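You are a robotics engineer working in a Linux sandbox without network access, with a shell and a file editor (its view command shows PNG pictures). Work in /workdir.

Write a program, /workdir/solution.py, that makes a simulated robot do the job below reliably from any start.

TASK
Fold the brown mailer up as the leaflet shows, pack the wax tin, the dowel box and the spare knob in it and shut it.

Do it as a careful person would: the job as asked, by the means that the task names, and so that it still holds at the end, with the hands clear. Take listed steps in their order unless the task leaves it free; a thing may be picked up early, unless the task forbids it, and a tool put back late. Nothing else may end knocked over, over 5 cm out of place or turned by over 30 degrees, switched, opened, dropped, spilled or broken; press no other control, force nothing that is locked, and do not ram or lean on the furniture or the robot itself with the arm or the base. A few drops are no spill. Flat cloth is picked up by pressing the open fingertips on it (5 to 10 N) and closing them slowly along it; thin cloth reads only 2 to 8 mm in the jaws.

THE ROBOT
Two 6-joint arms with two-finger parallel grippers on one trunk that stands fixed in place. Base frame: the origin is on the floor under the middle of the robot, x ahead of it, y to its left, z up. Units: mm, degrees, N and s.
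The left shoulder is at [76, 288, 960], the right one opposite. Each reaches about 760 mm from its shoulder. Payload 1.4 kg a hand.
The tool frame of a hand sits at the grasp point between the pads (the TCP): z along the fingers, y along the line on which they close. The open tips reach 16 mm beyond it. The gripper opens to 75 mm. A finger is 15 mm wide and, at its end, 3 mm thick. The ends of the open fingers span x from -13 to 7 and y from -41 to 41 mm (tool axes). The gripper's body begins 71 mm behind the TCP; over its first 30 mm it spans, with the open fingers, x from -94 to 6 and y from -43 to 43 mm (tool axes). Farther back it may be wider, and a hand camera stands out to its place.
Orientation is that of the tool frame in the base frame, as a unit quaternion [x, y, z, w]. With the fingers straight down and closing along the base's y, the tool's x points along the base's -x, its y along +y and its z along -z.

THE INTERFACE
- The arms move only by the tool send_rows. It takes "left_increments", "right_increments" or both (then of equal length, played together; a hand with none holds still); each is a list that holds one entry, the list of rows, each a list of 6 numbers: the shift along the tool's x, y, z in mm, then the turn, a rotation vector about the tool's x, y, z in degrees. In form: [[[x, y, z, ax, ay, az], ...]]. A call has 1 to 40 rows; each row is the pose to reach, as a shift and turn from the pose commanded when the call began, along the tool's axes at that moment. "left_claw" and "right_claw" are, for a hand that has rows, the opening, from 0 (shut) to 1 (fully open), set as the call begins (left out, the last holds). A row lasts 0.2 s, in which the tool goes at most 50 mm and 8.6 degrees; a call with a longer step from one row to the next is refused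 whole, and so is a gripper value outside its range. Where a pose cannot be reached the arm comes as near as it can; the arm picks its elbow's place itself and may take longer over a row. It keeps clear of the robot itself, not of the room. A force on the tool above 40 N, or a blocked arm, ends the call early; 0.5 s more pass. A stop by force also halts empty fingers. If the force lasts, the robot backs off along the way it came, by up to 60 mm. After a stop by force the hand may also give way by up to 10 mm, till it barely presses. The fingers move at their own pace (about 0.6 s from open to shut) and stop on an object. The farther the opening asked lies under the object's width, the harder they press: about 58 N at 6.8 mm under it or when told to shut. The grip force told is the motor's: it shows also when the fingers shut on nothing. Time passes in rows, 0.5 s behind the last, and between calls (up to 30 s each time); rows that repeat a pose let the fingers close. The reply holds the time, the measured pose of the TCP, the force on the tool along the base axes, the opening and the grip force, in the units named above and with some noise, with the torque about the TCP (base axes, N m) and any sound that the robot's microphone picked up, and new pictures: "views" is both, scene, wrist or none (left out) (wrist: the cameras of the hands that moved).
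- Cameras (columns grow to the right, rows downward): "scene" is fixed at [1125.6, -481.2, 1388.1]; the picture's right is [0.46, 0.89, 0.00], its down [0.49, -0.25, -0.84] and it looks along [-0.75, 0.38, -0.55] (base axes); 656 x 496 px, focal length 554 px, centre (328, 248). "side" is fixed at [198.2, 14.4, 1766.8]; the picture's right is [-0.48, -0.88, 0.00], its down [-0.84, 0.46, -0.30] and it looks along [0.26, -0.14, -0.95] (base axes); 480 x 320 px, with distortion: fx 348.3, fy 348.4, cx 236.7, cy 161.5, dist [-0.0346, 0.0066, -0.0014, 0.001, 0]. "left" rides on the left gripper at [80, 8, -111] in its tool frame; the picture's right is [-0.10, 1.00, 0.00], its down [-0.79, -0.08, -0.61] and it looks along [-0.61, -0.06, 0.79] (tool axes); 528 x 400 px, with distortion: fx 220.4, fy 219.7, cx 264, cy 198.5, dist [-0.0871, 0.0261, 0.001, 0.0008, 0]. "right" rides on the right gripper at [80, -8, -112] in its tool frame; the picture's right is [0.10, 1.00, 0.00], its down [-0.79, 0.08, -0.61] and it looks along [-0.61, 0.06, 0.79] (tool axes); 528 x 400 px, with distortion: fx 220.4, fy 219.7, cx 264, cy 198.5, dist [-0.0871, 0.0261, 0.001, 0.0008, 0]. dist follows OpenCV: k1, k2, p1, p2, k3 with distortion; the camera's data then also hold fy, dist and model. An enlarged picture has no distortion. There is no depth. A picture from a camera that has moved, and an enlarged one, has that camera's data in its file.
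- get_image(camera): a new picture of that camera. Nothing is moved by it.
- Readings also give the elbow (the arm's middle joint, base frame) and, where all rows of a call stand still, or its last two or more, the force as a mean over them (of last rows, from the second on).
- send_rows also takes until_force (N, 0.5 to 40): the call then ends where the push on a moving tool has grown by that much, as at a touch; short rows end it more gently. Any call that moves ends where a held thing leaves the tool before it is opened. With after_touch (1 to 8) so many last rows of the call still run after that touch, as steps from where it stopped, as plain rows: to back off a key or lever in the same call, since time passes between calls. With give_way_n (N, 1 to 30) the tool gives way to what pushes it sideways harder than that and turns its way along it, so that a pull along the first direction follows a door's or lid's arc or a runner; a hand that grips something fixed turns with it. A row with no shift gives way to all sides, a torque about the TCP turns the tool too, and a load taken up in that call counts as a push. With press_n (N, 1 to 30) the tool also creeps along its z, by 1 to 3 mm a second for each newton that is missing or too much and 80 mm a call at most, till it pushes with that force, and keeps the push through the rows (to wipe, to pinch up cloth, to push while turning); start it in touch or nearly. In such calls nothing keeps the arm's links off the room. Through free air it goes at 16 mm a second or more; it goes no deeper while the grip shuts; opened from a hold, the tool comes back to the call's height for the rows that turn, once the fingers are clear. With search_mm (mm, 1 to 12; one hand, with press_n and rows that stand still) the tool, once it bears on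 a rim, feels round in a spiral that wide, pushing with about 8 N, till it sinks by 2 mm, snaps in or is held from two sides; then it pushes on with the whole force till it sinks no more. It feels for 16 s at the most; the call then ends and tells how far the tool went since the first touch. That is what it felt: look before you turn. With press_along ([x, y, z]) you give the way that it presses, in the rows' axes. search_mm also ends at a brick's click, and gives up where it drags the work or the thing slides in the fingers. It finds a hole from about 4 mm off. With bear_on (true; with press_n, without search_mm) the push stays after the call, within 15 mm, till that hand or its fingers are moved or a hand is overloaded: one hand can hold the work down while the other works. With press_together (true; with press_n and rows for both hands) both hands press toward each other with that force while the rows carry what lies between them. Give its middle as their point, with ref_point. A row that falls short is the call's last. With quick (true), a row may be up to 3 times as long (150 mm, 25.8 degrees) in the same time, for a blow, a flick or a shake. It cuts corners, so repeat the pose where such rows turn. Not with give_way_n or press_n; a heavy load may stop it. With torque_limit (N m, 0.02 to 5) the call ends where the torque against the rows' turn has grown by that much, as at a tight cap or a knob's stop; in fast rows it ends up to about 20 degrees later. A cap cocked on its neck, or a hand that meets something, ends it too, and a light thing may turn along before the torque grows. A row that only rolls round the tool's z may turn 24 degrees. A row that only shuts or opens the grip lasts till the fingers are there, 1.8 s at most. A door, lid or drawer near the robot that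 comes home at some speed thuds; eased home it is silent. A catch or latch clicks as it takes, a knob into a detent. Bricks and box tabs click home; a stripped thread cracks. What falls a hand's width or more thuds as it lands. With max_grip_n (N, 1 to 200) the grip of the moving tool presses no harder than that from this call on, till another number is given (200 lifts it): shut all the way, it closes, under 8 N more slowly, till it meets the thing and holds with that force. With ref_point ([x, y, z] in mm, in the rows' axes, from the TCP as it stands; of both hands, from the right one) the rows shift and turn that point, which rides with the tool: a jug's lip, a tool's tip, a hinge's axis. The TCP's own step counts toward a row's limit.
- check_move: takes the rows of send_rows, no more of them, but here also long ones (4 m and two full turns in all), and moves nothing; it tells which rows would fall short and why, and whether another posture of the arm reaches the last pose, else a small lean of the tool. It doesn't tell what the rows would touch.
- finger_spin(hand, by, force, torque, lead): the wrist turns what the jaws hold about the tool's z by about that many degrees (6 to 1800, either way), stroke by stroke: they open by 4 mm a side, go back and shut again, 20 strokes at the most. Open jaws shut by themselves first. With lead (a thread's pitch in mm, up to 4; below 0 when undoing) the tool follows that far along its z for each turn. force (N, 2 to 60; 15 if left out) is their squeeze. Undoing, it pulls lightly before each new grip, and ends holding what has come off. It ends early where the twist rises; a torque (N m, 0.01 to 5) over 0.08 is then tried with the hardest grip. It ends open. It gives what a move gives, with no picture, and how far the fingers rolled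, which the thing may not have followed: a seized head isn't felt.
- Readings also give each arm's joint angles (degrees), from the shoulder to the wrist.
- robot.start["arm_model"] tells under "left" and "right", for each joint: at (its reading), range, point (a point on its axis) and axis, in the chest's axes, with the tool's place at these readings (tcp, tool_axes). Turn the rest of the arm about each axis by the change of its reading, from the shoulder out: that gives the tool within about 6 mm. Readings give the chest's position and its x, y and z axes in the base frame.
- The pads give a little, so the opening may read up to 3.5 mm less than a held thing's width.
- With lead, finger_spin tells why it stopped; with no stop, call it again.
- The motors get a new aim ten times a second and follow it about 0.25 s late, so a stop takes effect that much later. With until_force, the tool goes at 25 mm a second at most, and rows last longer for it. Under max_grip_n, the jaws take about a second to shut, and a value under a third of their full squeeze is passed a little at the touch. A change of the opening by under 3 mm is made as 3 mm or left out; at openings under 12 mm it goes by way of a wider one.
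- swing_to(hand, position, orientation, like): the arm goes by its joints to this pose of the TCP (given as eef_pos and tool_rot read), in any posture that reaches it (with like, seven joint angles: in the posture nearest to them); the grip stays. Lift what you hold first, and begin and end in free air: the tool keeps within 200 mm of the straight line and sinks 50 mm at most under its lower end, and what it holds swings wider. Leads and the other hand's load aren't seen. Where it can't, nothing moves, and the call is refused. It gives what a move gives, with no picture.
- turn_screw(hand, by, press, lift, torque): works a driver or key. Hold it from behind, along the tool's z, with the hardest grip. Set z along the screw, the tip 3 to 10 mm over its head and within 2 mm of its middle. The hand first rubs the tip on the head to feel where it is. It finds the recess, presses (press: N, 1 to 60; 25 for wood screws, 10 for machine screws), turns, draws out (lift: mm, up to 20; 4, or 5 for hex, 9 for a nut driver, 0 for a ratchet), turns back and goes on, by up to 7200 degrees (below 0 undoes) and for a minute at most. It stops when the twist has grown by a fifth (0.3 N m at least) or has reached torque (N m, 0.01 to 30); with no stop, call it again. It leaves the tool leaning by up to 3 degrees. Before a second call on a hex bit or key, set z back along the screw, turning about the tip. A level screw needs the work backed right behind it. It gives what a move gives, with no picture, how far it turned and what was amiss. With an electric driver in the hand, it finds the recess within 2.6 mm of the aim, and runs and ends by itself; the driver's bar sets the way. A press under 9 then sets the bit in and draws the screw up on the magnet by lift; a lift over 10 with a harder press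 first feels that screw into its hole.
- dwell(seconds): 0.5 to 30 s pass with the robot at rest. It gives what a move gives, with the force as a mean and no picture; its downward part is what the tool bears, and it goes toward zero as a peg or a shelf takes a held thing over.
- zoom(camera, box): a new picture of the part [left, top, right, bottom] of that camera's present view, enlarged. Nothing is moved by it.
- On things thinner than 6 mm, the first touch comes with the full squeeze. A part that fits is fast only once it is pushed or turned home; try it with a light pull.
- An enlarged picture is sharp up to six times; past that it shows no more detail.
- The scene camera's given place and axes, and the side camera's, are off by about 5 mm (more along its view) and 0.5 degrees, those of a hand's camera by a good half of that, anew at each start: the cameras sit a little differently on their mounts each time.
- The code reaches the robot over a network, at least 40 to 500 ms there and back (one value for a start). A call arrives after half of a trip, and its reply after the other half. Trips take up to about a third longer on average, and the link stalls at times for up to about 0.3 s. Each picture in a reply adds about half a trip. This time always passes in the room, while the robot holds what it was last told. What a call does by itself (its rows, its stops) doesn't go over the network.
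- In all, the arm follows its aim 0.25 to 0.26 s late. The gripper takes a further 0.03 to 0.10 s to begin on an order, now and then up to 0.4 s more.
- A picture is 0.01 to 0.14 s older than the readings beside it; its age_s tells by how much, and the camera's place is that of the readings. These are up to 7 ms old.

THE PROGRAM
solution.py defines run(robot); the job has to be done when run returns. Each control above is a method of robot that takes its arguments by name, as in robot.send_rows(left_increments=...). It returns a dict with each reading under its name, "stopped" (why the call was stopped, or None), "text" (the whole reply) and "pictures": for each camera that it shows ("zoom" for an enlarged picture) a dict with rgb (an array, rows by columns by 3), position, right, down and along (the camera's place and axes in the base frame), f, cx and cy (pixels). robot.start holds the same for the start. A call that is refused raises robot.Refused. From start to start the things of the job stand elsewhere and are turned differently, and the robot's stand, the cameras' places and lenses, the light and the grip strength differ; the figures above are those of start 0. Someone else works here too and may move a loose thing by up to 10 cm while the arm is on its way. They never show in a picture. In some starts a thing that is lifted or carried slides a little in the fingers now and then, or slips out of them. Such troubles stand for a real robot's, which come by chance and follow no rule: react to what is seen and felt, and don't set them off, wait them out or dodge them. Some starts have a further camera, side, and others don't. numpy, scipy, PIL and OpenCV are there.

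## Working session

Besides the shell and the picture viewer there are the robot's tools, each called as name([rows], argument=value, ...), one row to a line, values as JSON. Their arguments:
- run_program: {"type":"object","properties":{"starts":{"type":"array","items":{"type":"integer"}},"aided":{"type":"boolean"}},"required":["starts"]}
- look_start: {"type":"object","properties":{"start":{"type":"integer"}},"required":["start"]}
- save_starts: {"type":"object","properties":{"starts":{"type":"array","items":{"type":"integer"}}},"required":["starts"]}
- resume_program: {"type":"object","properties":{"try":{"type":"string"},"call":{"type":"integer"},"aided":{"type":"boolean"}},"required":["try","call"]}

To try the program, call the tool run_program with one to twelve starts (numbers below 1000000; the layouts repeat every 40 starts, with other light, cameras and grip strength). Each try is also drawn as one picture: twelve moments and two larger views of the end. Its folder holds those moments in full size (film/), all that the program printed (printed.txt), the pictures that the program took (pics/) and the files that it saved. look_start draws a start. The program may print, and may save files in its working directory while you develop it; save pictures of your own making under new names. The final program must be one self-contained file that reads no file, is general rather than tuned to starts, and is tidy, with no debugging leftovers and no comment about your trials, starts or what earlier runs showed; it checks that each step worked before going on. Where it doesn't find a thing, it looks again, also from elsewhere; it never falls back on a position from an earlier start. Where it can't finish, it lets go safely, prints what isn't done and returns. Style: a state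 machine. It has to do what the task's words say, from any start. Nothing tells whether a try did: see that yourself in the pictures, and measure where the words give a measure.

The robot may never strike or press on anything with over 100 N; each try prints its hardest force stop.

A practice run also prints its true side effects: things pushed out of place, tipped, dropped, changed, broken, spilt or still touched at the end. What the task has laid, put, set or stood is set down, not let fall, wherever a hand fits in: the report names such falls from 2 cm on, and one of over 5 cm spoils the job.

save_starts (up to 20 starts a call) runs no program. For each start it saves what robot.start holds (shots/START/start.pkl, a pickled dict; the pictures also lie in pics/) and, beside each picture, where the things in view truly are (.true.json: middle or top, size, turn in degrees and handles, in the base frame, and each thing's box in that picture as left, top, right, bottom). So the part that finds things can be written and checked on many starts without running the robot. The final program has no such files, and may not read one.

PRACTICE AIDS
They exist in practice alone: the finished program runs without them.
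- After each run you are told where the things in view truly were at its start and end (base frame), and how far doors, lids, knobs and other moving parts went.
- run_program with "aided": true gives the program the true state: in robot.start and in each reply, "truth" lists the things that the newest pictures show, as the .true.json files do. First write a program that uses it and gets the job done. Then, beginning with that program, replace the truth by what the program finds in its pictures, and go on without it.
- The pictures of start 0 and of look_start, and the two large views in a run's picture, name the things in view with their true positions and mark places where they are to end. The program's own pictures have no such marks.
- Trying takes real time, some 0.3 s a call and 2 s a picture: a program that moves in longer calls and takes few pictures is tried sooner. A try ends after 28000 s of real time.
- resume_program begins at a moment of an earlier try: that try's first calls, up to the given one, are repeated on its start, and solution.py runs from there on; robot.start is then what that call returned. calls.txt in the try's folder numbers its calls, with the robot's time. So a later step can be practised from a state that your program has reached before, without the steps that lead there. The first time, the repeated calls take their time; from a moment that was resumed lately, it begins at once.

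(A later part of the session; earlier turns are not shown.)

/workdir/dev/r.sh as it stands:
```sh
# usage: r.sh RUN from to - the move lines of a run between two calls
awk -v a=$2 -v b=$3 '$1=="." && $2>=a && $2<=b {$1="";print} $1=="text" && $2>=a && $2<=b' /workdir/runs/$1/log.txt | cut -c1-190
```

run_program(starts=[3,6,12,22], aided=true)

```text
start 3: the program ran to its end; ended at 964 s after 445 calls; force stops 1, the hardest at 48 N; side effects: none; picture: runs/068_start3/film.png
truly, at the start (base frame, mm): brown mailer middle [489.0, -19.0, 741.0], turned -82.0 degrees; wax tin middle [566.0, 342.0, 750.0], turned -134.0 degrees; brown mailer inside top [493.0, -18.0, 742.0], turned -82.0 degrees; dowel box middle [570.0, -324.0, 750.0], turned -114.0 degrees; spare knob middle [504.0, -441.0, 751.0], turned 94.0 degrees; brown mailer left front ear middle [392.0, 86.0, 741.0], turned to -0.0 degrees (shut 90.0, open 0.0); brown mailer left outer wall middle [472.0, 103.0, 741.0], turned to 0.0 degrees (shut 90.0, open 0.0); brown mailer left wall top middle [468.0, 132.0, 741.0], turned to 0.0 degrees (shut 90.0, open 0.0); brown mailer front wall middle [408.0, -31.0, 741.0], turned to 0.0 degrees (shut 90.0, open 0.0); brown mailer right front ear middle [426.0, -147.0, 741.0], turned to -0.0 degrees (shut 90.0, open 0.0); brown mailer left inner wall middle [463.0, 161.0, 741.0], turned to 0.0 degrees (shut 90.0, open 0.0); brown mailer right wall top middle [511.0, -169.0, 741.0], turned to 0.0 degrees (shut 90.0, open 0.0); brown mailer right inner wall middle [515.0, -198.0, 741.0], turned to 0.0 degrees (shut 90.0, open 0.0); brown mailer right outer wall middle [507.0, -140.0, 741.0], turned to 0.0 degrees (shut 90.0, open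 0.0); brown mailer left back ear middle [553.0, 110.0, 741.0], turned to 0.0 degrees (shut 90.0, open 0.0); brown mailer back wall middle [572.0, -7.0, 741.0], turned to -0.0 degrees (shut 90.0, open 0.0)
truly, at the end (base frame, mm): brown mailer middle [412.0, 12.0, 741.0], turned -86.0 degrees; wax tin middle [430.0, 442.0, 750.0], turned -134.0 degrees; brown mailer inside top [416.0, 12.0, 742.0], turned -86.0 degrees; dowel box middle [393.0, -487.0, 750.0], turned -135.0 degrees; spare knob middle [503.0, -442.0, 751.0], turned 94.0 degrees; brown mailer left lid wing middle [472.0, 124.0, 851.0], turned to -1.0 degrees (shut 90.0, open 0.0); brown mailer right lid wing middle [485.0, -91.0, 851.0], turned to -0.4 degrees (shut 90.0, open 0.0); brown mailer tuck flap middle [485.0, 17.0, 928.0], turned to 0.1 degrees (shut 90.0, open 0.0); brown mailer right inner wall middle [419.0, -93.0, 799.0], turned to 70.4 degrees (shut 90.0, open 0.0); brown mailer right wall top middle [420.0, -117.0, 786.0], turned to 34.8 degrees (shut 90.0, open 0.0); brown mailer right front ear middle [385.0, -83.0, 767.0], turned to 89.4 degrees (shut 90.0, open 0.0); brown mailer left front ear middle [374.0, 102.0, 767.0], turned to 92.8 degrees (shut 90.0, open 0.0); brown mailer left inner wall middle [401.0, 192.0, 756.0], turned to -0.1 degrees (shut 90.0, open 0.0); brown mailer right outer wall middle [419.0, -100.0, 762.0], turned to 51.5 degrees (shut 90.0, open 0.0); brown mailer left wall top middle [403.0, 163.0, 751.0], turned to 0.1 degrees (shut 90.0, open 0.0); brown mailer lid middle [478.0, 16.0, 849.0], turned to -0.1 degrees (shut 90.0, open 0.0)
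truly, parts that move: brown mailer left front ear turns from 90 (shut) to 0 (open) degrees: -0 at the start, -15.1 to 156.6 on the way, 92.8 at the end; brown mailer left outer wall turns from 90 (shut) to 0 (open) degrees: 0 at the start, -0.8 to 23.8 on the way, 10.2 at the end; brown mailer left wall top turns from 90 (shut) to 0 (open) degrees: 0 at the start, -0.1 to 0.2 on the way, 0.1 at the end; brown mailer front wall turns from 90 (shut) to 0 (open) degrees: 0 at the start, -25.6 to 148 on the way, 87.8 at the end; brown mailer right front ear turns from 90 (shut) to 0 (open) degrees: -0 at the start, -15.1 to 156.7 on the way, 89.4 at the end; brown mailer left inner wall turns from 90 (shut) to 0 (open) degrees: 0 at the start, -0.1 to 0.1 on the way, -0.1 at the end; brown mailer right wall top turns from 90 (shut) to 0 (open) degrees: 0 at the start, -0.4 to 64.9 on the way, 34.8 at the end; brown mailer right inner wall turns from 90 (shut) to 0 (open) degrees: 0 at the start, 0 to 128.9 on the way, 70.4 at the end
In "clear": a move was stopped (stopped in row 7 (right hand): the held thing left the tool; the commanded pose is now the measured one).
In "sides": a move was stopped (stopped in row 3 (right hand): the force on the tool passed its limit at 48 N (the readings are from after the stop); the commanded pose is now the measured one).
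Not done: could not roll the right side wall in; the mailer is not packed and shut.

start 6: the program ran to its end; ended at 806 s after 459 calls; force stops 2, the hardest at 46 N; side effects: none; picture: runs/068_start6/film.png
truly, at the start (base frame, mm): brown mailer middle [416.0, -89.0, 741.0], turned -109.0 degrees; wax tin middle [675.0, 125.0, 750.0], turned 85.0 degrees; brown mailer inside top [420.0, -90.0, 742.0], turned -109.0 degrees; dowel box middle [615.0, -239.0, 752.0], turned -83.0 degrees; spare knob middle [455.0, -347.0, 751.0], turned -62.0 degrees; brown mailer left front ear middle [376.0, 49.0, 741.0], turned to -0.0 degrees (shut 90.0, open 0.0); brown mailer front wall middle [337.0, -63.0, 741.0], turned to 0.0 degrees (shut 90.0, open 0.0); brown mailer right inner wall middle [358.0, -261.0, 741.0], turned to 0.0 degrees (shut 90.0, open 0.0); brown mailer right wall top middle [367.0, -233.0, 741.0], turned to 0.0 degrees (shut 90.0, open 0.0); brown mailer left outer wall middle [455.0, 28.0, 741.0], turned to -0.0 degrees (shut 90.0, open 0.0); brown mailer right front ear middle [301.0, -175.0, 741.0], turned to -0.0 degrees (shut 90.0, open 0.0); brown mailer right outer wall middle [377.0, -206.0, 741.0], turned to 0.0 degrees (shut 90.0, open 0.0); brown mailer left wall top middle [464.0, 55.0, 741.0], turned to -0.0 degrees (shut 90.0, open 0.0); brown mailer left inner wall middle [474.0, 83.0, 741.0], turned to -0.0 degrees (shut 90.0, open 0.0); brown mailer right back ear middle [455.0, -227.0, 741.0], turned to 0.0 degrees (shut 90.0, open 0.0); brown mailer left back ear middle [531.0, -3.0, 741.0], turned to 0.0 degrees (shut 90.0, open 0.0)
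truly, at the end (base frame, mm): brown mailer middle [408.0, 41.0, 741.0], turned -101.0 degrees; wax tin middle [423.0, 447.0, 750.0], turned 85.0 degrees; brown mailer inside top [412.0, 40.0, 742.0], turned -101.0 degrees; dowel box middle [426.0, -426.0, 750.0], turned -90.0 degrees; spare knob middle [546.0, -489.0, 751.0], turned -61.0 degrees; brown mailer right lid wing middle [455.0, -77.0, 851.0], turned to -0.0 degrees (shut 90.0, open 0.0); brown mailer right inner wall middle [389.0, -64.0, 799.0], turned to 66.3 degrees (shut 90.0, open 0.0); brown mailer right wall top middle [384.0, -87.0, 785.0], turned to 36.8 degrees (shut 90.0, open 0.0); brown mailer tuck flap middle [482.0, 27.0, 928.0], turned to -0.0 degrees (shut 90.0, open 0.0); brown mailer left lid wing middle [494.0, 134.0, 851.0], turned to 0.0 degrees (shut 90.0, open 0.0); brown mailer right front ear middle [359.0, -46.0, 768.0], turned to 86.7 degrees (shut 90.0, open 0.0); brown mailer left front ear middle [393.0, 139.0, 768.0], turned to 90.0 degrees (shut 90.0, open 0.0); brown mailer right outer wall middle [388.0, -70.0, 762.0], turned to 50.5 degrees (shut 90.0, open 0.0); brown mailer right back ear middle [425.0, -57.0, 769.0], turned to 90.8 degrees (shut 90.0, open 0.0); brown mailer lid middle [474.0, 29.0, 849.0], turned to -0.2 degrees (shut 90.0, open 0.0); brown mailer front wall middle [352.0, 52.0, 768.0], turned to 86.8 degrees (shut 90.0, open 0.0)
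truly, parts that move: brown mailer left front ear turns from 90 (shut) to 0 (open) degrees: -0 at the start, -10 to 154.9 on the way, 90 at the end; brown mailer front wall turns from 90 (shut) to 0 (open) degrees: 0 at the start, -22.7 to 145.6 on the way, 86.8 at the end; brown mailer right inner wall turns from 90 (shut) to 0 (open) degrees: 0 at the start, 0 to 115.2 on the way, 66.3 at the end; brown mailer right wall top turns from 90 (shut) to 0 (open) degrees: 0 at the start, -0.4 to 66.3 on the way, 36.8 at the end; brown mailer left outer wall turns from 90 (shut) to 0 (open) degrees: -0 at the start, -0.4 to 23 on the way, 8.9 at the end; brown mailer right front ear turns from 90 (shut) to 0 (open) degrees: -0 at the start, -10 to 155.5 on the way, 86.7 at the end; brown mailer right outer wall turns from 90 (shut) to 0 (open) degrees: 0 at the start, -2.3 to 92.5 on the way, 50.5 at the end; brown mailer left wall top turns from 90 (shut) to 0 (open) degrees: -0 at the start, -0.1 to 0.1 on the way, 0.1 at the end
In "clear": the spare knob is not where it was.
In "sides": a move was stopped (stopped in row 4 (right hand): the force on the tool passed its limit at 40 N (the readings are from after the stop); the commanded pose is now the measured one).
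In "sides": a move was stopped (stopped in row 4 (right hand): the force on the tool passed its limit at 46 N (the readings are from after the stop); the commanded pose is now the measured one).
Not done: could not roll the right side wall in; the mailer is not packed and shut.

start 12: the program ran to its end; ended at 1048 s after 574 calls; force stops 0; side effects: none; picture: runs/068_start12/film.png
truly, at the start (base frame, mm): brown mailer middle [348.0, 43.0, 741.0], turned -105.0 degrees; wax tin middle [556.0, 275.0, 750.0], turned -131.0 degrees; brown mailer inside top [352.0, 42.0, 742.0], turned -105.0 degrees; dowel box middle [403.0, -241.0, 750.0], turned -69.0 degrees; spare knob middle [514.0, -343.0, 751.0], turned 143.0 degrees; brown mailer left front ear middle [299.0, 178.0, 741.0], turned to -0.0 degrees (shut 90.0, open 0.0); brown mailer left outer wall middle [379.0, 162.0, 741.0], turned to 0.0 degrees (shut 90.0, open 0.0); brown mailer front wall middle [268.0, 64.0, 741.0], turned to 0.0 degrees (shut 90.0, open 0.0); brown mailer left wall top middle [387.0, 191.0, 741.0], turned to 0.0 degrees (shut 90.0, open 0.0); brown mailer left inner wall middle [394.0, 219.0, 741.0], turned to 0.0 degrees (shut 90.0, open 0.0); brown mailer left back ear middle [457.0, 137.0, 741.0], turned to 0.0 degrees (shut 90.0, open 0.0); brown mailer back wall middle [428.0, 22.0, 741.0], turned to -0.0 degrees (shut 90.0, open 0.0); brown mailer right inner wall middle [302.0, -132.0, 741.0], turned to 0.0 degrees (shut 90.0, open 0.0); brown mailer right wall top middle [309.0, -104.0, 741.0], turned to 0.0 degrees (shut 90.0, open 0.0); brown mailer right outer wall middle [317.0, -75.0, 741.0], turned to 0.0 degrees (shut 90.0, open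 0.0); brown mailer right front ear middle [239.0, -50.0, 741.0], turned to -0.0 degrees (shut 90.0, open 0.0)
truly, at the end (base frame, mm): brown mailer middle [375.0, -3.0, 741.0], turned -99.0 degrees; wax tin middle [393.0, 30.0, 752.0], turned -109.0 degrees; brown mailer inside top [379.0, -3.0, 742.0], turned -99.0 degrees; dowel box middle [366.0, -45.0, 752.0], turned -9.0 degrees; spare knob middle [351.0, 3.0, 753.0], turned 105.0 degrees; brown mailer right wall top middle [360.0, -95.0, 795.0], turned to 87.1 degrees (shut 90.0, open 0.0); brown mailer left wall top middle [389.0, 90.0, 795.0], turned to 87.2 degrees (shut 90.0, open 0.0); brown mailer right front ear middle [329.0, -90.0, 767.0], turned to 89.5 degrees (shut 90.0, open 0.0); brown mailer right lid wing middle [360.0, -85.0, 773.0], turned to 102.4 degrees (shut 90.0, open 0.0); brown mailer right outer wall middle [360.0, -98.0, 768.0], turned to 89.5 degrees (shut 90.0, open 0.0); brown mailer right inner wall middle [361.0, -93.0, 769.0], turned to 92.1 degrees (shut 90.0, open 0.0); brown mailer right back ear middle [391.0, -100.0, 766.0], turned to 89.5 degrees (shut 90.0, open 0.0); brown mailer left front ear middle [358.0, 95.0, 767.0], turned to 89.5 degrees (shut 90.0, open 0.0); brown mailer lid middle [374.0, -3.0, 793.0], turned to 90.8 degrees (shut 90.0, open 0.0); brown mailer left lid wing middle [386.0, 81.0, 773.0], turned to 98.3 degrees (shut 90.0, open 0.0); brown mailer left outer wall middle [390.0, 92.0, 768.0], turned to 89.5 degrees (shut 90.0, open 0.0)
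truly, parts that move: brown mailer left front ear turns from 90 (shut) to 0 (open) degrees: -0 at the start, -12.1 to 159.9 on the way, 89.5 at the end; brown mailer left outer wall turns from 90 (shut) to 0 (open) degrees: 0 at the start, -0.1 to 90.6 on the way, 89.5 at the end; brown mailer front wall turns from 90 (shut) to 0 (open) degrees: 0 at the start, -23.6 to 146.6 on the way, 89 at the end; brown mailer left wall top turns from 90 (shut) to 0 (open) degrees: 0 at the start, 0 to 100.5 on the way, 87.2 at the end; brown mailer left inner wall turns from 90 (shut) to 0 (open) degrees: 0 at the start, 0 to 108.2 on the way, 92.2 at the end; brown mailer left back ear turns from 90 (shut) to 0 (open) degrees: 0 at the start, 0 to 151.3 on the way, 89.5 at the end; brown mailer back wall turns from 90 (shut) to 0 (open) degrees: -0 at the start, -0.1 to 143.2 on the way, 91.4 at the end; brown mailer right inner wall turns from 90 (shut) to 0 (open) degrees: 0 at the start, 0 to 108.4 on the way, 92.1 at the end
The mailer is folded, packed and shut.

start 22: the program ran to its end; ended at 567 s after 302 calls; force stops 1, the hardest at 48 N; side effects: none; picture: runs/068_start22/film.png
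truly, at the start (base frame, mm): brown mailer middle [360.0, -5.0, 741.0], turned -88.0 degrees; wax tin middle [550.0, 217.0, 750.0], turned 31.0 degrees; brown mailer inside top [364.0, -5.0, 742.0], turned -88.0 degrees; dowel box middle [420.0, -356.0, 750.0], turned -15.0 degrees; spare knob middle [497.0, -207.0, 751.0], turned -28.0 degrees; brown mailer left inner wall middle [352.0, 176.0, 741.0], turned to 0.0 degrees (shut 90.0, open 0.0); brown mailer left wall top middle [354.0, 147.0, 741.0], turned to 0.0 degrees (shut 90.0, open 0.0); brown mailer right inner wall middle [368.0, -186.0, 741.0], turned to 0.0 degrees (shut 90.0, open 0.0); brown mailer left outer wall middle [355.0, 118.0, 741.0], turned to 0.0 degrees (shut 90.0, open 0.0); brown mailer left back ear middle [436.0, 116.0, 741.0], turned to 0.0 degrees (shut 90.0, open 0.0); brown mailer left front ear middle [274.0, 109.0, 741.0], turned to -0.0 degrees (shut 90.0, open 0.0); brown mailer right wall top middle [366.0, -157.0, 741.0], turned to 0.0 degrees (shut 90.0, open 0.0)
truly, at the end (base frame, mm): brown mailer middle [213.0, -63.0, 741.0], turned -136.0 degrees; wax tin middle [430.0, 451.0, 750.0], turned 30.0 degrees; brown mailer inside top [216.0, -65.0, 742.0], turned -136.0 degrees; dowel box middle [363.0, -424.0, 750.0], turned -29.0 degrees; spare knob middle [480.0, -485.0, 751.0], turned -28.0 degrees; brown mailer lid middle [328.0, -180.0, 741.0], turned to 0.0 degrees (shut 90.0, open 0.0); brown mailer back wall middle [271.0, -122.0, 741.0], turned to 0.0 degrees (shut 90.0, open 0.0); brown mailer left lid wing middle [406.0, -107.0, 741.0], turned to 0.1 degrees (shut 90.0, open 0.0); brown mailer tuck flap middle [383.0, -237.0, 741.0], turned to 0.1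 degrees (shut 90.0, open 0.0); brown mailer right lid wing middle [253.0, -257.0, 741.0], turned to 0.2 degrees (shut 90.0, open 0.0); brown mailer left back ear middle [354.0, -38.0, 741.0], turned to 0.0 degrees (shut 90.0, open 0.0); brown mailer right back ear middle [186.0, -203.0, 741.0], turned to 0.1 degrees (shut 90.0, open 0.0); brown mailer left front ear middle [240.0, 78.0, 741.0], turned to 0.2 degrees (shut 90.0, open 0.0); brown mailer left inner wall middle [342.0, 64.0, 741.0], turned to -0.4 degrees (shut 90.0, open 0.0); brown mailer left outer wall middle [301.0, 24.0, 741.0], turned to 0.3 degrees (shut 90.0, open 0.0); brown mailer right outer wall middle [125.0, -149.0, 741.0], turned to 0.0 degrees (shut 90.0, open 0.0)
truly, parts that move: brown mailer left inner wall turns from 90 (shut) to 0 (open) degrees: 0 at the start, -0.4 to 0.1 on the way, -0.4 at the end; brown mailer left wall top turns from 90 (shut) to 0 (open) degrees: 0 at the start, -0.2 to 0 on the way, -0.2 at the end; brown mailer right inner wall turns from 90 (shut) to 0 (open) degrees: 0 at the start, 0 to 0 on the way, 0 at the end; brown mailer left outer wall turns from 90 (shut) to 0 (open) degrees: 0 at the start, -0.2 to 0.3 on the way, 0.3 at the end; brown mailer left back ear turns from 90 (shut) to 0 (open) degrees: 0 at the start, 0 to 0 on the way, 0 at the end; brown mailer left front ear turns from 90 (shut) to 0 (open) degrees: -0 at the start, -0 to 0.7 on the way, 0.2 at the end; brown mailer right wall top turns from 90 (shut) to 0 (open) degrees: 0 at the start, 0 to 0 on the way, 0 at the end; brown mailer right front ear turns from 90 (shut) to 0 (open) degrees: -0 at the start, -0 to -0 on the way, 0 at the end
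In "align": a move was stopped (stopped in row 3 (right hand): the force on the tool passed its limit at 48 N (the readings are from after the stop); the commanded pose is now the measured one).
Not done: could not turn the blank; the mailer is not packed and shut.
```

```bash
cd /workdir; grep -v '^  \.' runs/068_start12/log.txt | cut -c1-200
```

```text
STATE calibrate 0..82 t140 real132
cal edge 222.0 Counter({'right': 20, 'left': 19, 'scene': 2, 'side': 2}) miss [1.6 2.8 3.4]
  thing spare knob 4 521,-340,0 [6.8 2.8] 
  thing wax tin 4 560,279,0 [3.5 3.8] 
  thing dowel box 4 410,-239,292 [6.5 1.8] yaw0
  thing spare knob 1 523,-338,0 [9.2 4.5] 
STATE clear 82..98 t171 real158
  thing wax tin 1 560,278,0 [3.5 2.8] 
STATE clear 98..108 t190 real174
  thing dowel box 1 409,-239,292 [5.8 1.8] yaw0
STATE clear 108..118 t208 real191
LOOK 1 n124 t213 q0.84 353,46,-104.3 offset[4.7 2.6 0.7] d[0. 0. 0.] (0s)
STATE clear 118..124 t213 real198
LOOK 2 n136 t240 q0.78 347,106,-156.0 d[ 0.4 -1.2 -0.7] (1s)
STATE align 124..136 t240 real237
LOOK 3 n148 t265 q0.87 367,134,160.6 d[ 0.9 -0.6 -0.1] (0s)
STATE align 136..148 t265 real270
LOOK 4 n160 t288 q0.77 394,106,102.2 d[ 2.4 -1.2 -0.5] (0s)
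STATE align 148..160 t288 real298
LOOK 5 n176 t317 q0.53 391,107,102.4 d[ 2.1 -0.9 -0.3] fw~17 (1s)
STATE pry 160..176 t317 real327
LOOK 6 n190 t345 q0.55 370,102,102.1 d[ 1.  -1.9 -0.6] lfe~-4 (1s)
STATE raise_front 176..190 t345 real354
LOOK 7 n204 t374 q-0.31 356,99,101.8 d[10.8  1.2 -0.9] POSE! fw=30+29!!!!!!!!!!! (1s)
STATE raise_front 190..204 t374 real387
LOOK 8 n218 t403 q0.69 347,96,102.3 d[ 1.4 -1.7 -0.4] fw=67-2 lfe~0 (1s)
STATE raise_front 204..218 t403 real419
LOOK 9 n251 t486 q0.71 385,163,-106.1 d[ 2.2 -1.9 -0.8] fw=42-4 bw=71+0 (3s)
STATE raise_back 218..251 t486 real553
LOOK 10 n264 t510 q0.72 402,5,-90.3 d[ 3.4 -0.9  0. ] fw~38 (1s)
STATE turn 251..264 t510 real582
LOOK 11 n279 t542 q0.74 402,5,-91.0 d[ 0.4 -1.4 -0.7] fw=87-1 (1s)
STATE square_front 264..279 t542 real622
LOOK 12 n301 t595 q0.71 406,5,-91.7 d[ 0.5 -1.3 -0.3] bw~74 lfe=95-0 lbe~90 (3s)
STATE ears 279..301 t595 real722
LOOK 13 n323 t649 q0.72 409,5,-91.3 d[ 0.9 -1.6 -0. ] fw~87 rfe=90-1 rbe=87-0 (4s)
STATE ears 301..323 t649 real823
   text 340  heard: click, click
LOOK 14 n350 t701 q0.53 414,12,-89.6 d[ 0.1 -1.1 -0.2] fw~88 bw~87 row=90+1 rwt=88-1 riw=91-61! lfe=92+0 (3s)
STATE sides 323..350 t701 real903
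   text 367  heard: click, click
LOOK 15 n377 t753 q0.69 419,8,-90.5 d[ 0.3 -0.5 -0.2] fw~88 bw~89 low=90+0 lwt=88-9 liw~100 (3s)
STATE sides 350..377 t753 real982
  thing spare knob 1 429,-430,0 [5.3 2.4] 
LOOK 16 n388 t775 q0.70 419,8,-90.5 d[ 0.7 -0.4 -0.2] lwt=88-9! liw=92+6 (0s)
LOOK 17 n397 t785 q0.68 419,8,-90.6 d[ 0.6 -0.8 -0.2] lfe=90+4 liw~99 (0s)
  thing spare knob 4 394,9,0 [ 0.3 -1.4] 
STATE pack 377..397 t785 real1010
LOOK 18 n410 t803 q0.69 395,-2,-90.1 d[ 0.5 -1.4 -0.8] fw~90 rbe=90-4 lfe=90+6 (1s)
STATE pack 397..410 t803 real1032
  thing wax tin 1 429,446,0 [-2.4  0.4] 
LOOK 19 n421 t821 q0.72 396,-2,-89.9 d[ 1.1 -1.4 -0.6] rbe~85 lfe=90+6 liw=92+7 (0s)
LOOK 20 n430 t832 q0.69 395,-2,-90.1 d[ 0.6 -1.4 -0.8] lfe=90+6 lbe~86 lwt=88-5 liw~99 (0s)
  thing wax tin 4 408,33,0 [ 0.7 -1.1] 
STATE pack 410..430 t832 real1063
  thing dowel box 1 549,-492,285 [ 3.6 -1.1] yaw1
LOOK 21 n441 t856 q0.75 396,-1,-90.1 d[ 1.1 -0.9 -0.8] rbe=90-5 rwt=87-4 lfe~94 lwt=88-4 (0s)
LOOK 22 n450 t868 q0.59 396,-2,-90.1 d[ 1.  -1.8 -0.8] rbe~85 lfe=90+5 lwt=88-7 (0s)
  thing dowel box 4 394,-43,-2 [0.7 0.7] yaw-0
STATE pack 430..450 t868 real1103
LOOK 23 n473 t905 q0.68 396,-1,-89.9 d[ 0.3 -0.7 -0.6] rlw=103+1 rwt=87-4 lfe=90+5 lwt=88-9 (3s)
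STATE wings 450..473 t905 real1173
LOOK 24 n496 t943 q0.70 399,-1,-90.5 d[ 0.9 -1.4 -0.2] rwt=87-5 riw=92+5 lfe=90+5 llw=98-0 lwt=88-10! (3s)
STATE wings 473..496 t943 real1243
LOOK 25 n532 t994 q0.71 400,-1,-90.8 d[ 0.2 -0.6 -0.4] lid=-4+1 tf=64-0 rwt=87-5 riw=92+5 lfe=90+5 (2s)
STATE tuck 496..532 t994 real1353
   text 555 stopped in row 4 (right hand): the held thing left the tool; the commanded pose is now the measured one
LOOK 26 n574 t1046 q0.72 381,-2,-98.5 d[ 1.3 -1.3 -0.2] lid=91-1 tf~86 rbe=90-3 rwt=87-5 riw=92+5 lfe=90+5 (5s)
STATE shut 532..574 t1046 real1440
>> The mailer is folded, packed and shut.
END n574 t1046 real1440
```

View /workdir/runs/068_start12/film.png

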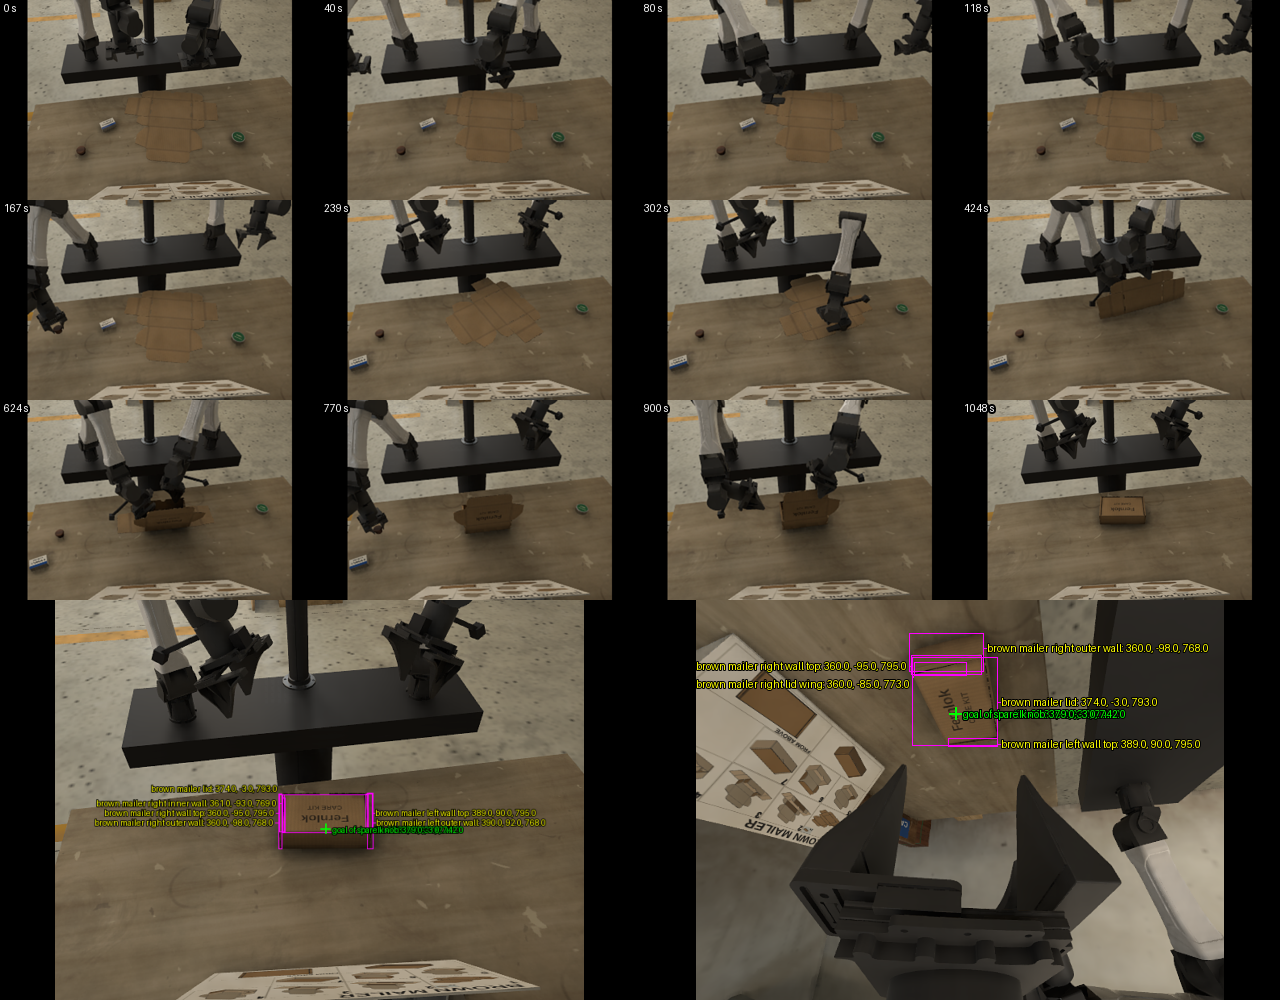

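```bash
cd /workdir; for s in 3 6 22; do echo "## $s"; grep -v '^  \.' runs/068_start$s/log.txt | cut -c1-200 | grep -v '^  thing'; done
```

```text
## 3
STATE calibrate 0..82 t155 real143
cal edge 314.0 Counter({'right': 20, 'left': 20, 'scene': 2, 'side': 2}) miss [1.5 2.5 3.4]
STATE clear 82..98 t190 real172
   text 105 stopped in row 7 (right hand): the held thing left the tool; the commanded pose is now the measured one heard: thud
STATE clear 98..105 t206 real186
>> In "clear": a move was stopped (stopped in row 7 (right hand): the held thing left the tool; the commanded pose is now the measured one).
LOOK 1 n119 t222 q0.88 481,-17,-81.9 offset[-7.7  1.7  0.1] d[0. 0. 0.] (0s)
STATE clear 119..135 t256 real228
LOOK 2 n141 t262 q0.89 481,-18,-81.9 d[ 0.1 -0.4 -0. ] (0s)
STATE clear 135..141 t262 real236
LOOK 3 n153 t300 q0.82 446,66,-133.1 d[ 0.3 -0.3 -0.2] (0s)
STATE align 141..153 t300 real284
LOOK 4 n165 t332 q0.85 451,119,168.9 d[ 0.8 -0.4 -0.2] (0s)
STATE align 153..165 t332 real326
LOOK 5 n177 t362 q0.87 488,95,101.5 d[ 1.8 -1.6 -0.6] (0s)
STATE align 165..177 t362 real365
LOOK 6 n189 t389 q0.87 440,106,100.3 d[ 1.7 -0.6 -0.8] (0s)
STATE align 177..189 t389 real396
LOOK 7 n205 t420 q0.79 439,106,100.3 d[2.2 0.3 0.2] fw~10 (1s)
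STATE pry 189..205 t420 real427
LOOK 8 n222 t454 q0.72 422,103,100.2 d[1.6 0.3 0.1] fw~22 (1s)
STATE pry 205..222 t454 real460
LOOK 9 n236 t485 q0.68 401,97,100.1 d[ 1.5  0.4 -0. ] fw~29 (1s)
STATE raise_front 222..236 t485 real491
LOOK 10 n250 t516 q0.73 397,94,100.3 d[ 1.8 -0.3  0.2] fw=70-1 (1s)
STATE raise_front 236..250 t516 real524
LOOK 11 n283 t603 q0.63 406,163,-104.9 d[ 3.7 -0.9 -0. ] fw=42-2 bw=74-0 (4s)
STATE raise_back 250..283 t603 real682
LOOK 12 n296 t629 q0.71 404,1,-89.7 d[ 3.2 -1.5  0.2] fw~41 (1s)
STATE turn 283..296 t629 real715
LOOK 13 n311 t664 q0.69 403,2,-90.1 d[ 0.9 -0.7 -0.2] fw=88-1 (1s)
STATE square_front 296..311 t664 real754
LOOK 14 n333 t720 q0.69 407,3,-90.3 d[ 0.9 -1.8 -0.4] lfe=93-6 lbe~92 (4s)
STATE ears 311..333 t720 real862
LOOK 15 n355 t778 q0.68 412,2,-89.7 d[ 1.2 -1.1  0.2] rfe=93-1 rbe=90-1 (4s)
STATE ears 333..355 t778 real973
LOOK 16 n384 t838 q0.68 403,2,-89.7 d[ 0.8 -0.6  0.2] fw~88 bw~80 rfe=90+3 row=51-0 rwt=30-21! riw=70+23! low~7 (4s)
STATE sides 355..384 t838 real1073
   text 401 stopped in row 3 (right hand): the force on the tool passed its limit at 48 N (the readings are from after the stop); the commanded pose is now the me
STATE sides 384..401 t881 real1136
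>> In "sides": a move was stopped (stopped in row 3 (right hand): the force on the tool passed its limit at 48 N (the readings are from after the stop); the commanded pose is now the measured one).
LOOK 17 n414 t896 q0.67 410,11,-85.6 d[ 1.  -0.4  0.3] fw~88 bw~85 rwt=35-25! riw=70+24! (3s)
LOOK 18 n443 t955 q0.69 405,13,-86.6 d[ 1.1 -1.1 -0.7] fw~88 bw~85 rfe=89+5 rwt=35-20! riw=70+20! low~11 (4s)
STATE sides 414..443 t955 real1256
>> Not done: could not roll the right side wall in; the mailer is not packed and shut.
END n445 t963 real1260
## 6
STATE calibrate 0..82 t125 real129
cal edge 274.0 Counter({'right': 20, 'left': 20, 'scene': 2, 'side': 2}) miss [1.8 2.6 3. ]
STATE clear 82..91 t138 real141
>> In "clear": the spare knob is not where it was.
LOOK 1 n101 t147 q0.87 414,-92,-109.0 offset[-1.7 -2.8 -0. ] d[0. 0. 0.] (0s)
STATE clear 101..117 t173 real175
STATE clear 117..127 t190 real191
STATE clear 127..137 t207 real208
LOOK 2 n143 t212 q0.91 415,-91,-109.0 d[0.6 0.4 0. ] (0s)
STATE clear 137..143 t212 real214
LOOK 3 n155 t240 q0.89 391,27,-155.9 d[ 1.4  0.6 -0.8] (0s)
STATE align 143..155 t240 real255
LOOK 4 n167 t266 q0.91 397,108,156.2 d[ 3.2  0.  -0.8] (0s)
STATE align 155..167 t266 real290
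LOOK 5 n179 t289 q0.91 469,97,116.9 d[ 3.9 -1.  -0.1] (0s)
STATE align 167..179 t289 real321
LOOK 6 n191 t309 q0.81 408,96,106.1 d[3.1 0.3 0.1] (0s)
STATE align 179..191 t309 real345
LOOK 7 n206 t332 q0.81 408,95,106.0 d[3.3 0.9 0. ] fw~3 (1s)
STATE pry 191..206 t332 real369
LOOK 8 n222 t358 q0.72 398,90,105.9 d[ 2.8 -0.  -0.1] fw~10 lfe~-4 (1s)
STATE pry 206..222 t358 real396
LOOK 9 n239 t386 q0.66 382,83,105.4 d[ 3.   1.1 -0.6] fw~18 (1s)
STATE pry 222..239 t386 real426
LOOK 10 n253 t411 q0.73 356,71,104.9 d[ 2.3  1.1 -0.1] fw~25 (1s)
STATE raise_front 239..253 t411 real455
LOOK 11 n267 t436 q0.73 349,63,105.3 d[ 1.4  0.6 -0.7] fw=67-1 rlw~-4 lfe~0 (1s)
STATE raise_front 253..267 t436 real487
LOOK 12 n300 t513 q0.67 382,169,-105.3 d[ 3.6 -0.1 -0.3] fw=42-1 bw=71+2 rlw=0-0 (3s)
STATE raise_back 267..300 t513 real624
LOOK 13 n313 t534 q0.74 402,0,-91.0 d[ 3.9 -0.8 -0. ] fw~40 (1s)
STATE turn 300..313 t534 real654
LOOK 14 n328 t563 q0.68 401,0,-91.3 d[ 1.9 -1.  -0.3] fw=86-0 (1s)
STATE square_front 313..328 t563 real691
LOOK 15 n350 t610 q0.70 404,1,-91.6 d[ 1.3 -1.1 -0.6] lfe=92+0 lbe~91 (3s)
STATE ears 328..350 t610 real792
LOOK 16 n372 t660 q0.68 406,-1,-91.5 d[ 2.2 -0.8 -0.5] rfe=92-2 rbe=91-1 (3s)
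STATE ears 350..372 t660 real895
   text 387 stopped in row 4 (right hand): the force on the tool passed its limit at 40 N (the readings are from after the stop); the commanded pose is now the me
STATE sides 372..387 t693 real943
>> In "sides": a move was stopped (stopped in row 4 (right hand): the force on the tool passed its limit at 40 N (the readings are from after the stop); the commanded pose is now the measured one).
LOOK 17 n400 t705 q0.66 393,34,-99.8 d[ 1.7 -0.7  0.2] bw~76 row=50-0 rwt=27-19! riw=38+19! low~9 (4s)
LOOK 18 n429 t754 q0.68 396,38,-100.3 d[ 1.4 -0.8 -0.3] bw~84 rwt=37+22! riw=66-24! (4s)
STATE sides 400..429 t754 real1040
   text 444 stopped in row 4 (right hand): the force on the tool passed its limit at 46 N (the readings are from after the stop); the commanded pose is now the me
STATE sides 429..444 t786 real1089
>> In "sides": a move was stopped (stopped in row 4 (right hand): the force on the tool passed its limit at 46 N (the readings are from after the stop); the commanded pose is now the measured one).
LOOK 19 n457 t799 q0.68 409,37,-101.0 d[ 2.2 -1.2  0.1] bw~85 rfe=87+4 rwt=37-21! riw=66+19! lwt~-3 (4s)
>> Not done: could not roll the right side wall in; the mailer is not packed and shut.
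END n459 t805 real1110
## 22
STATE calibrate 0..82 t140 real135
cal edge 174.0 Counter({'right': 20, 'left': 20, 'scene': 2, 'side': 2}) miss [1.7 2.5 3.5]
STATE clear 82..98 t173 real162
STATE clear 98..111 t197 real185
STATE clear 111..121 t214 real200
LOOK 1 n127 t218 q0.85 353,-11,-88.4 offset[-7.1 -5.9 -0.4] d[0. 0. 0.] (0s)
STATE clear 121..127 t218 real206
   text 131 stopped in row 3 (right hand): the force on the tool passed its limit at 48 N (the readings are from after the stop); the commanded pose is now the me
STATE align 127..131 t235 real226
>> In "align": a move was stopped (stopped in row 3 (right hand): the force on the tool passed its limit at 48 N (the readings are from after the stop); the commanded pose is now the measured one).
LOOK 2 n144 t248 q0.85 352,-12,-88.0 d[ 0.1  0.4 -0.7] (1s)
LOOK 3 n156 t277 q-0.73 283,30,-117.1 d[ 22.2  46.1 -15.7] POSE!!!!!!!!!!!! (0s)
STATE align 144..156 t277 real273
LOOK 4 n168 t301 q-0.69 226,36,-122.9 d[ 29.2  45.2 -14.5] POSE!!!!!!!!!!!! (0s)
STATE align 156..168 t301 real296
LOOK 5 n180 t324 q-0.81 228,22,-130.0 d[ 29.7  41.4 -17.6] POSE!!!!!!!!!!!! (0s)
STATE align 168..180 t324 real319
LOOK 6 n192 t347 q-0.74 222,19,-131.1 d[ 22.7  45.5 -15.8] POSE! fw~-4!!!!!!!!!!! (0s)
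STATE align 180..192 t347 real341
LOOK 7 n204 t371 q-0.80 227,8,-137.5 d[ 27.8  39.9 -20.1] POSE!!!!!!!!!!!! (0s)
STATE align 192..204 t371 real365
LOOK 8 n216 t394 q-0.71 233,1,-135.4 d[ 32.6  39.2 -15. ] POSE!!!!!!!!!!!! (0s)
STATE align 204..216 t394 real388
LOOK 9 n228 t418 q-0.78 287,16,-167.0 d[ 86.8  64.4 -42.6] POSE!!!!!!!!!!!! (0s)
STATE align 216..228 t418 real414
LOOK 10 n240 t441 q-0.78 286,15,-171.6 d[ 85.5  67.7 -44.3] POSE!!!!!!!!!!!! (0s)
STATE align 228..240 t441 real440
LOOK 11 n252 t467 q-0.74 270,10,-169.6 d[ 69.4  70.3 -40.3] POSE!!!!!!!!!!!! (0s)
STATE align 240..252 t467 real467
LOOK 12 n264 t490 q-0.71 254,2,-166.9 d[ 53.3  64.6 -35.5] POSE!!!!!!!!!!!! (0s)
STATE align 252..264 t490 real492
LOOK 13 n276 t514 q-0.89 213,4,-171.0 d[ 10.7  69.9 -37.6] POSE!!!!!!!!!!!! (0s)
STATE align 264..276 t514 real518
LOOK 14 n288 t538 q-0.84 213,7,-165.5 d[  6.6  72.9 -30.2] POSE!!!!!!!!!!!! (0s)
STATE align 276..288 t538 real544
LOOK 15 n300 t562 q-0.78 250,-0,-168.4 d[ 43.8  68.6 -32. ] POSE! fw~-1!!!!!!!!!!! (0s)
STATE align 288..300 t562 real569
>> Not done: could not turn the blank; the mailer is not packed and shut.
END n302 t566 real571
```

```bash
cd /workdir; sh dev/r.sh 068_start22 127 180; echo; sh dev/r.sh 068_start3 355 384; echo;  sh dev/r.sh 068_start6 372 387; echo; sh dev/r.sh 068_start12 323 350
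```

```text
 128 drag.press_down l w0 e[-1 1 1] F[-1 2 2]
 129 drag.press_down l w0 e[ 2 -1 -1] F[-2 1 11]
 130 drag.press_down r w0 e[5 4 2] F[-2 -2 0]
   text 131 stopped in row 3 (right hand): the force on the tool passed its limit at 48 N (the readings are from after the stop); the commanded pose is now the me
 131 drag.press_down r w0 e[0 0 0] F[0 1 1]
 132 release.grip l w18 e[-4 7 3] F[0 0 0]
 133 release.shift l w18 e[-3 5 3] F[ 0 0 -1]
 134 release.grip r w18 e[-1 -1 -4] F[2 0 0]
 135 release.shift r w18 e[ 0 0 -3] F[1 1 0]
 145 drag.press_down l w0 e[-4 6 3] F[-2 1 1]
 146 drag.press_down l w0 e[ 2 -1 0] F[-1 0 1]
 147 drag.press_down r w0 e[4 1 1] F[-2 0 0]
 148 drag.press_down r w0 e[-24 -13 -1] F[-6 -2 20]
 149 drag.move l w0 e[ 3 0 -1] F[-2 0 1] r w0 e[ 7 -3 0] F[ 1 0 16]
 150 drag.move l w0 e[-3 7 5] F[-1 0 -1] r w0 e[ 0 -3 -4] F[ 0 0 -2]
 157 drag.press_down l w0 e[-2 7 7] F[-1 0 2]
 158 drag.press_down l w0 e[3 0 2] F[2 0 0]
 159 drag.press_down r w0 e[ 0 1 -2] F[-2 -1 0]
 160 drag.press_down r w0 e[-1 -1 -1] F[ 0 1 11]
 161 drag.move l w0 e[ 1 4 -3] F[-1 0 7] r w0 e[16 -9 0] F[ 4 -1 11]
 162 drag.move l w0 e[-4 7 -1] F[-1 0 0] r w0 e[ 0 -3 -3] F[ 0 0 -1]
 169 drag.press_down l w0 e[-7 7 7] F[0 2 1]
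 170 drag.press_down l w0 e[3 0 2] F[-1 0 0]
 171 drag.press_down r w0 e[ 0 -1 -2] F[-2 -1 0]
 172 drag.press_down r w0 e[-1 0 -2] F[-2 0 9]
 173 drag.move l w0 e[-4 7 -2] F[2 0 6] r w0 e[12 -3 -1] F[ 2 0 13]
 174 drag.move l w0 e[-3 7 -1] F[-2 1 -1] r w0 e[ 1 -2 -3] F[1 0 0]

 357 hold_side.go l w44 e[ 1 -1 -1] F[0 0 1]
 358 hold_side.grip l w2 e[ 1 -1 -2] F[ 0 -1 0]
 359 hold_side.go l w2 e[3 0 5] F[-7 3 28]
 360 hold_side.go l w20 e[ 1 -1 -2] F[1 0 1]
 361 hold_side.grip l w1 e[ 1 -1 -2] F[0 0 0]
 362 hold_side.go l w1 e[ 0 -1 -3] F[1 0 3]
 363 roll_side.go l w1 e[-1 2 -4] F[ 0 -1 5]
 365 roll_side.go r w0 e[ 0 0 -1] F[ 1 0 -1]
 366 roll_side.move r w0 e[-1 -1 -2] F[ 1 -1 -1] l w1 e[-2 -1 -3] F[0 1 6]
 367 roll_side.go r w0 e[ 0 -3 -3] F[ 2 0 -2]
 368 roll_side.go r w30 e[-1 -2 -3] F[ 0 -1 -1]
 369 roll_side.go r w30 e[ 5 -3 4] F[ -6 -10 15]
 370 roll_side.go r w30 e[12 14 10] F[-2 -1 9]
 371 roll_side.go r w6 e[12 9 9] F[0 2 6]
 372 roll_side.go r w8 e[8 9 7] F[ 0 1 19]
 373 roll_side.go r w8 e[8 9 5] F[ 2 2 14]
 374 roll_side.go r w8 e[0 4 0] F[1 2 7]
 375 roll_side.go r w25 e[1 6 1] F[0 1 0]
 376 roll_side.back_off r w25 e[ 0 0 -1] F[ 1 2 -1]
 377 sides.let_go l w40 e[ 0 -1 -2] F[ 0 0 -1]
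 378 sides.let_go l w40 e[ 1 -1 -3] F[ 1 -1 0]

 374 hold_side.go l w44 e[1 0 1] F[0 0 1]
 375 hold_side.grip l w1 e[1 0 0] F[0 0 0]
 376 hold_side.go l w2 e[ 8 -3 9] F[-7 3 26]
 377 hold_side.go l w20 e[ 0 0 -1] F[ 1 0 -1]
 378 hold_side.grip l w1 e[0 0 0] F[ 1 1 -1]
 379 hold_side.go l w1 e[-2 0 -1] F[0 1 3]
 380 roll_side.go l w1 e[-2 3 -2] F[1 0 4]
 382 roll_side.go r w0 e[0 2 0] F[ 2 0 -2]
 383 roll_side.move r w0 e[ 0 1 -1] F[ 2 -1 -1] l w1 e[-2 -1 -1] F[0 1 4]
 384 roll_side.go r w0 e[-1 -1 -3] F[ 1 -1 -3]
 385 roll_side.go r w30 e[-1 -2 -3] F[ 0 0 -2]
 386 roll_side.go r w30 e[3 2 2] F[ 0 -1 4]
   text 387 stopped in row 4 (right hand): the force on the tool passed its limit at 40 N (the readings are from after the stop); the commanded pose is now the me
 387 roll_side.go r w33 e[0 0 0] F[-1 0 2]

 325 hold_side.go l w44 e[-1 0 -1] F[0 1 0]
 326 hold_side.grip l w1 e[-1 0 -2] F[1 0 0]
 327 hold_side.go l w2 e[-3 3 -3] F[-2 0 12]
 328 hold_side.go l w20 e[ 1 1 -3] F[1 0 0]
 329 hold_side.grip l w1 e[ 0 1 -3] F[1 1 1]
 330 hold_side.go l w1 e[-2 1 -5] F[ 2 -1 2]
 331 roll_side.go l w1 e[-4 3 -5] F[ 0 1 10]
 333 roll_side.go r w0 e[ 0 -1 -1] F[2 0 0]
 334 roll_side.move r w0 e[ 0 -2 -2] F[ 1 -1 -1] l w1 e[-6 3 -6] F[0 1 4]
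 335 roll_side.go r w0 e[ 0 -2 -2] F[-1 0 1]
 336 roll_side.go r w30 e[ 1 -3 -3] F[ 0 0 -1]
 337 roll_side.go r w30 e[ 4 -1 0] F[-1 -2 3]
 338 roll_side.go r w30 e[5 4 1] F[-1 -1 2]
 339 roll_side.go r w6 e[4 3 1] F[0 0 2]
   text 340  heard: click, click
 340 roll_side.go r w6 e[3 2 1] F[-3 -1 19]
 341 roll_side.go r w25 e[ 1 0 -2] F[0 0 0]
 342 roll_side.back_off r w25 e[ 0 1 -1] F[ 0 0 -1]
 343 sides.let_go l w40 e[-2 1 -3] F[0 0 0]
 344 sides.let_go l w40 e[-1 1 -3] F[ 1 0 -1]
```

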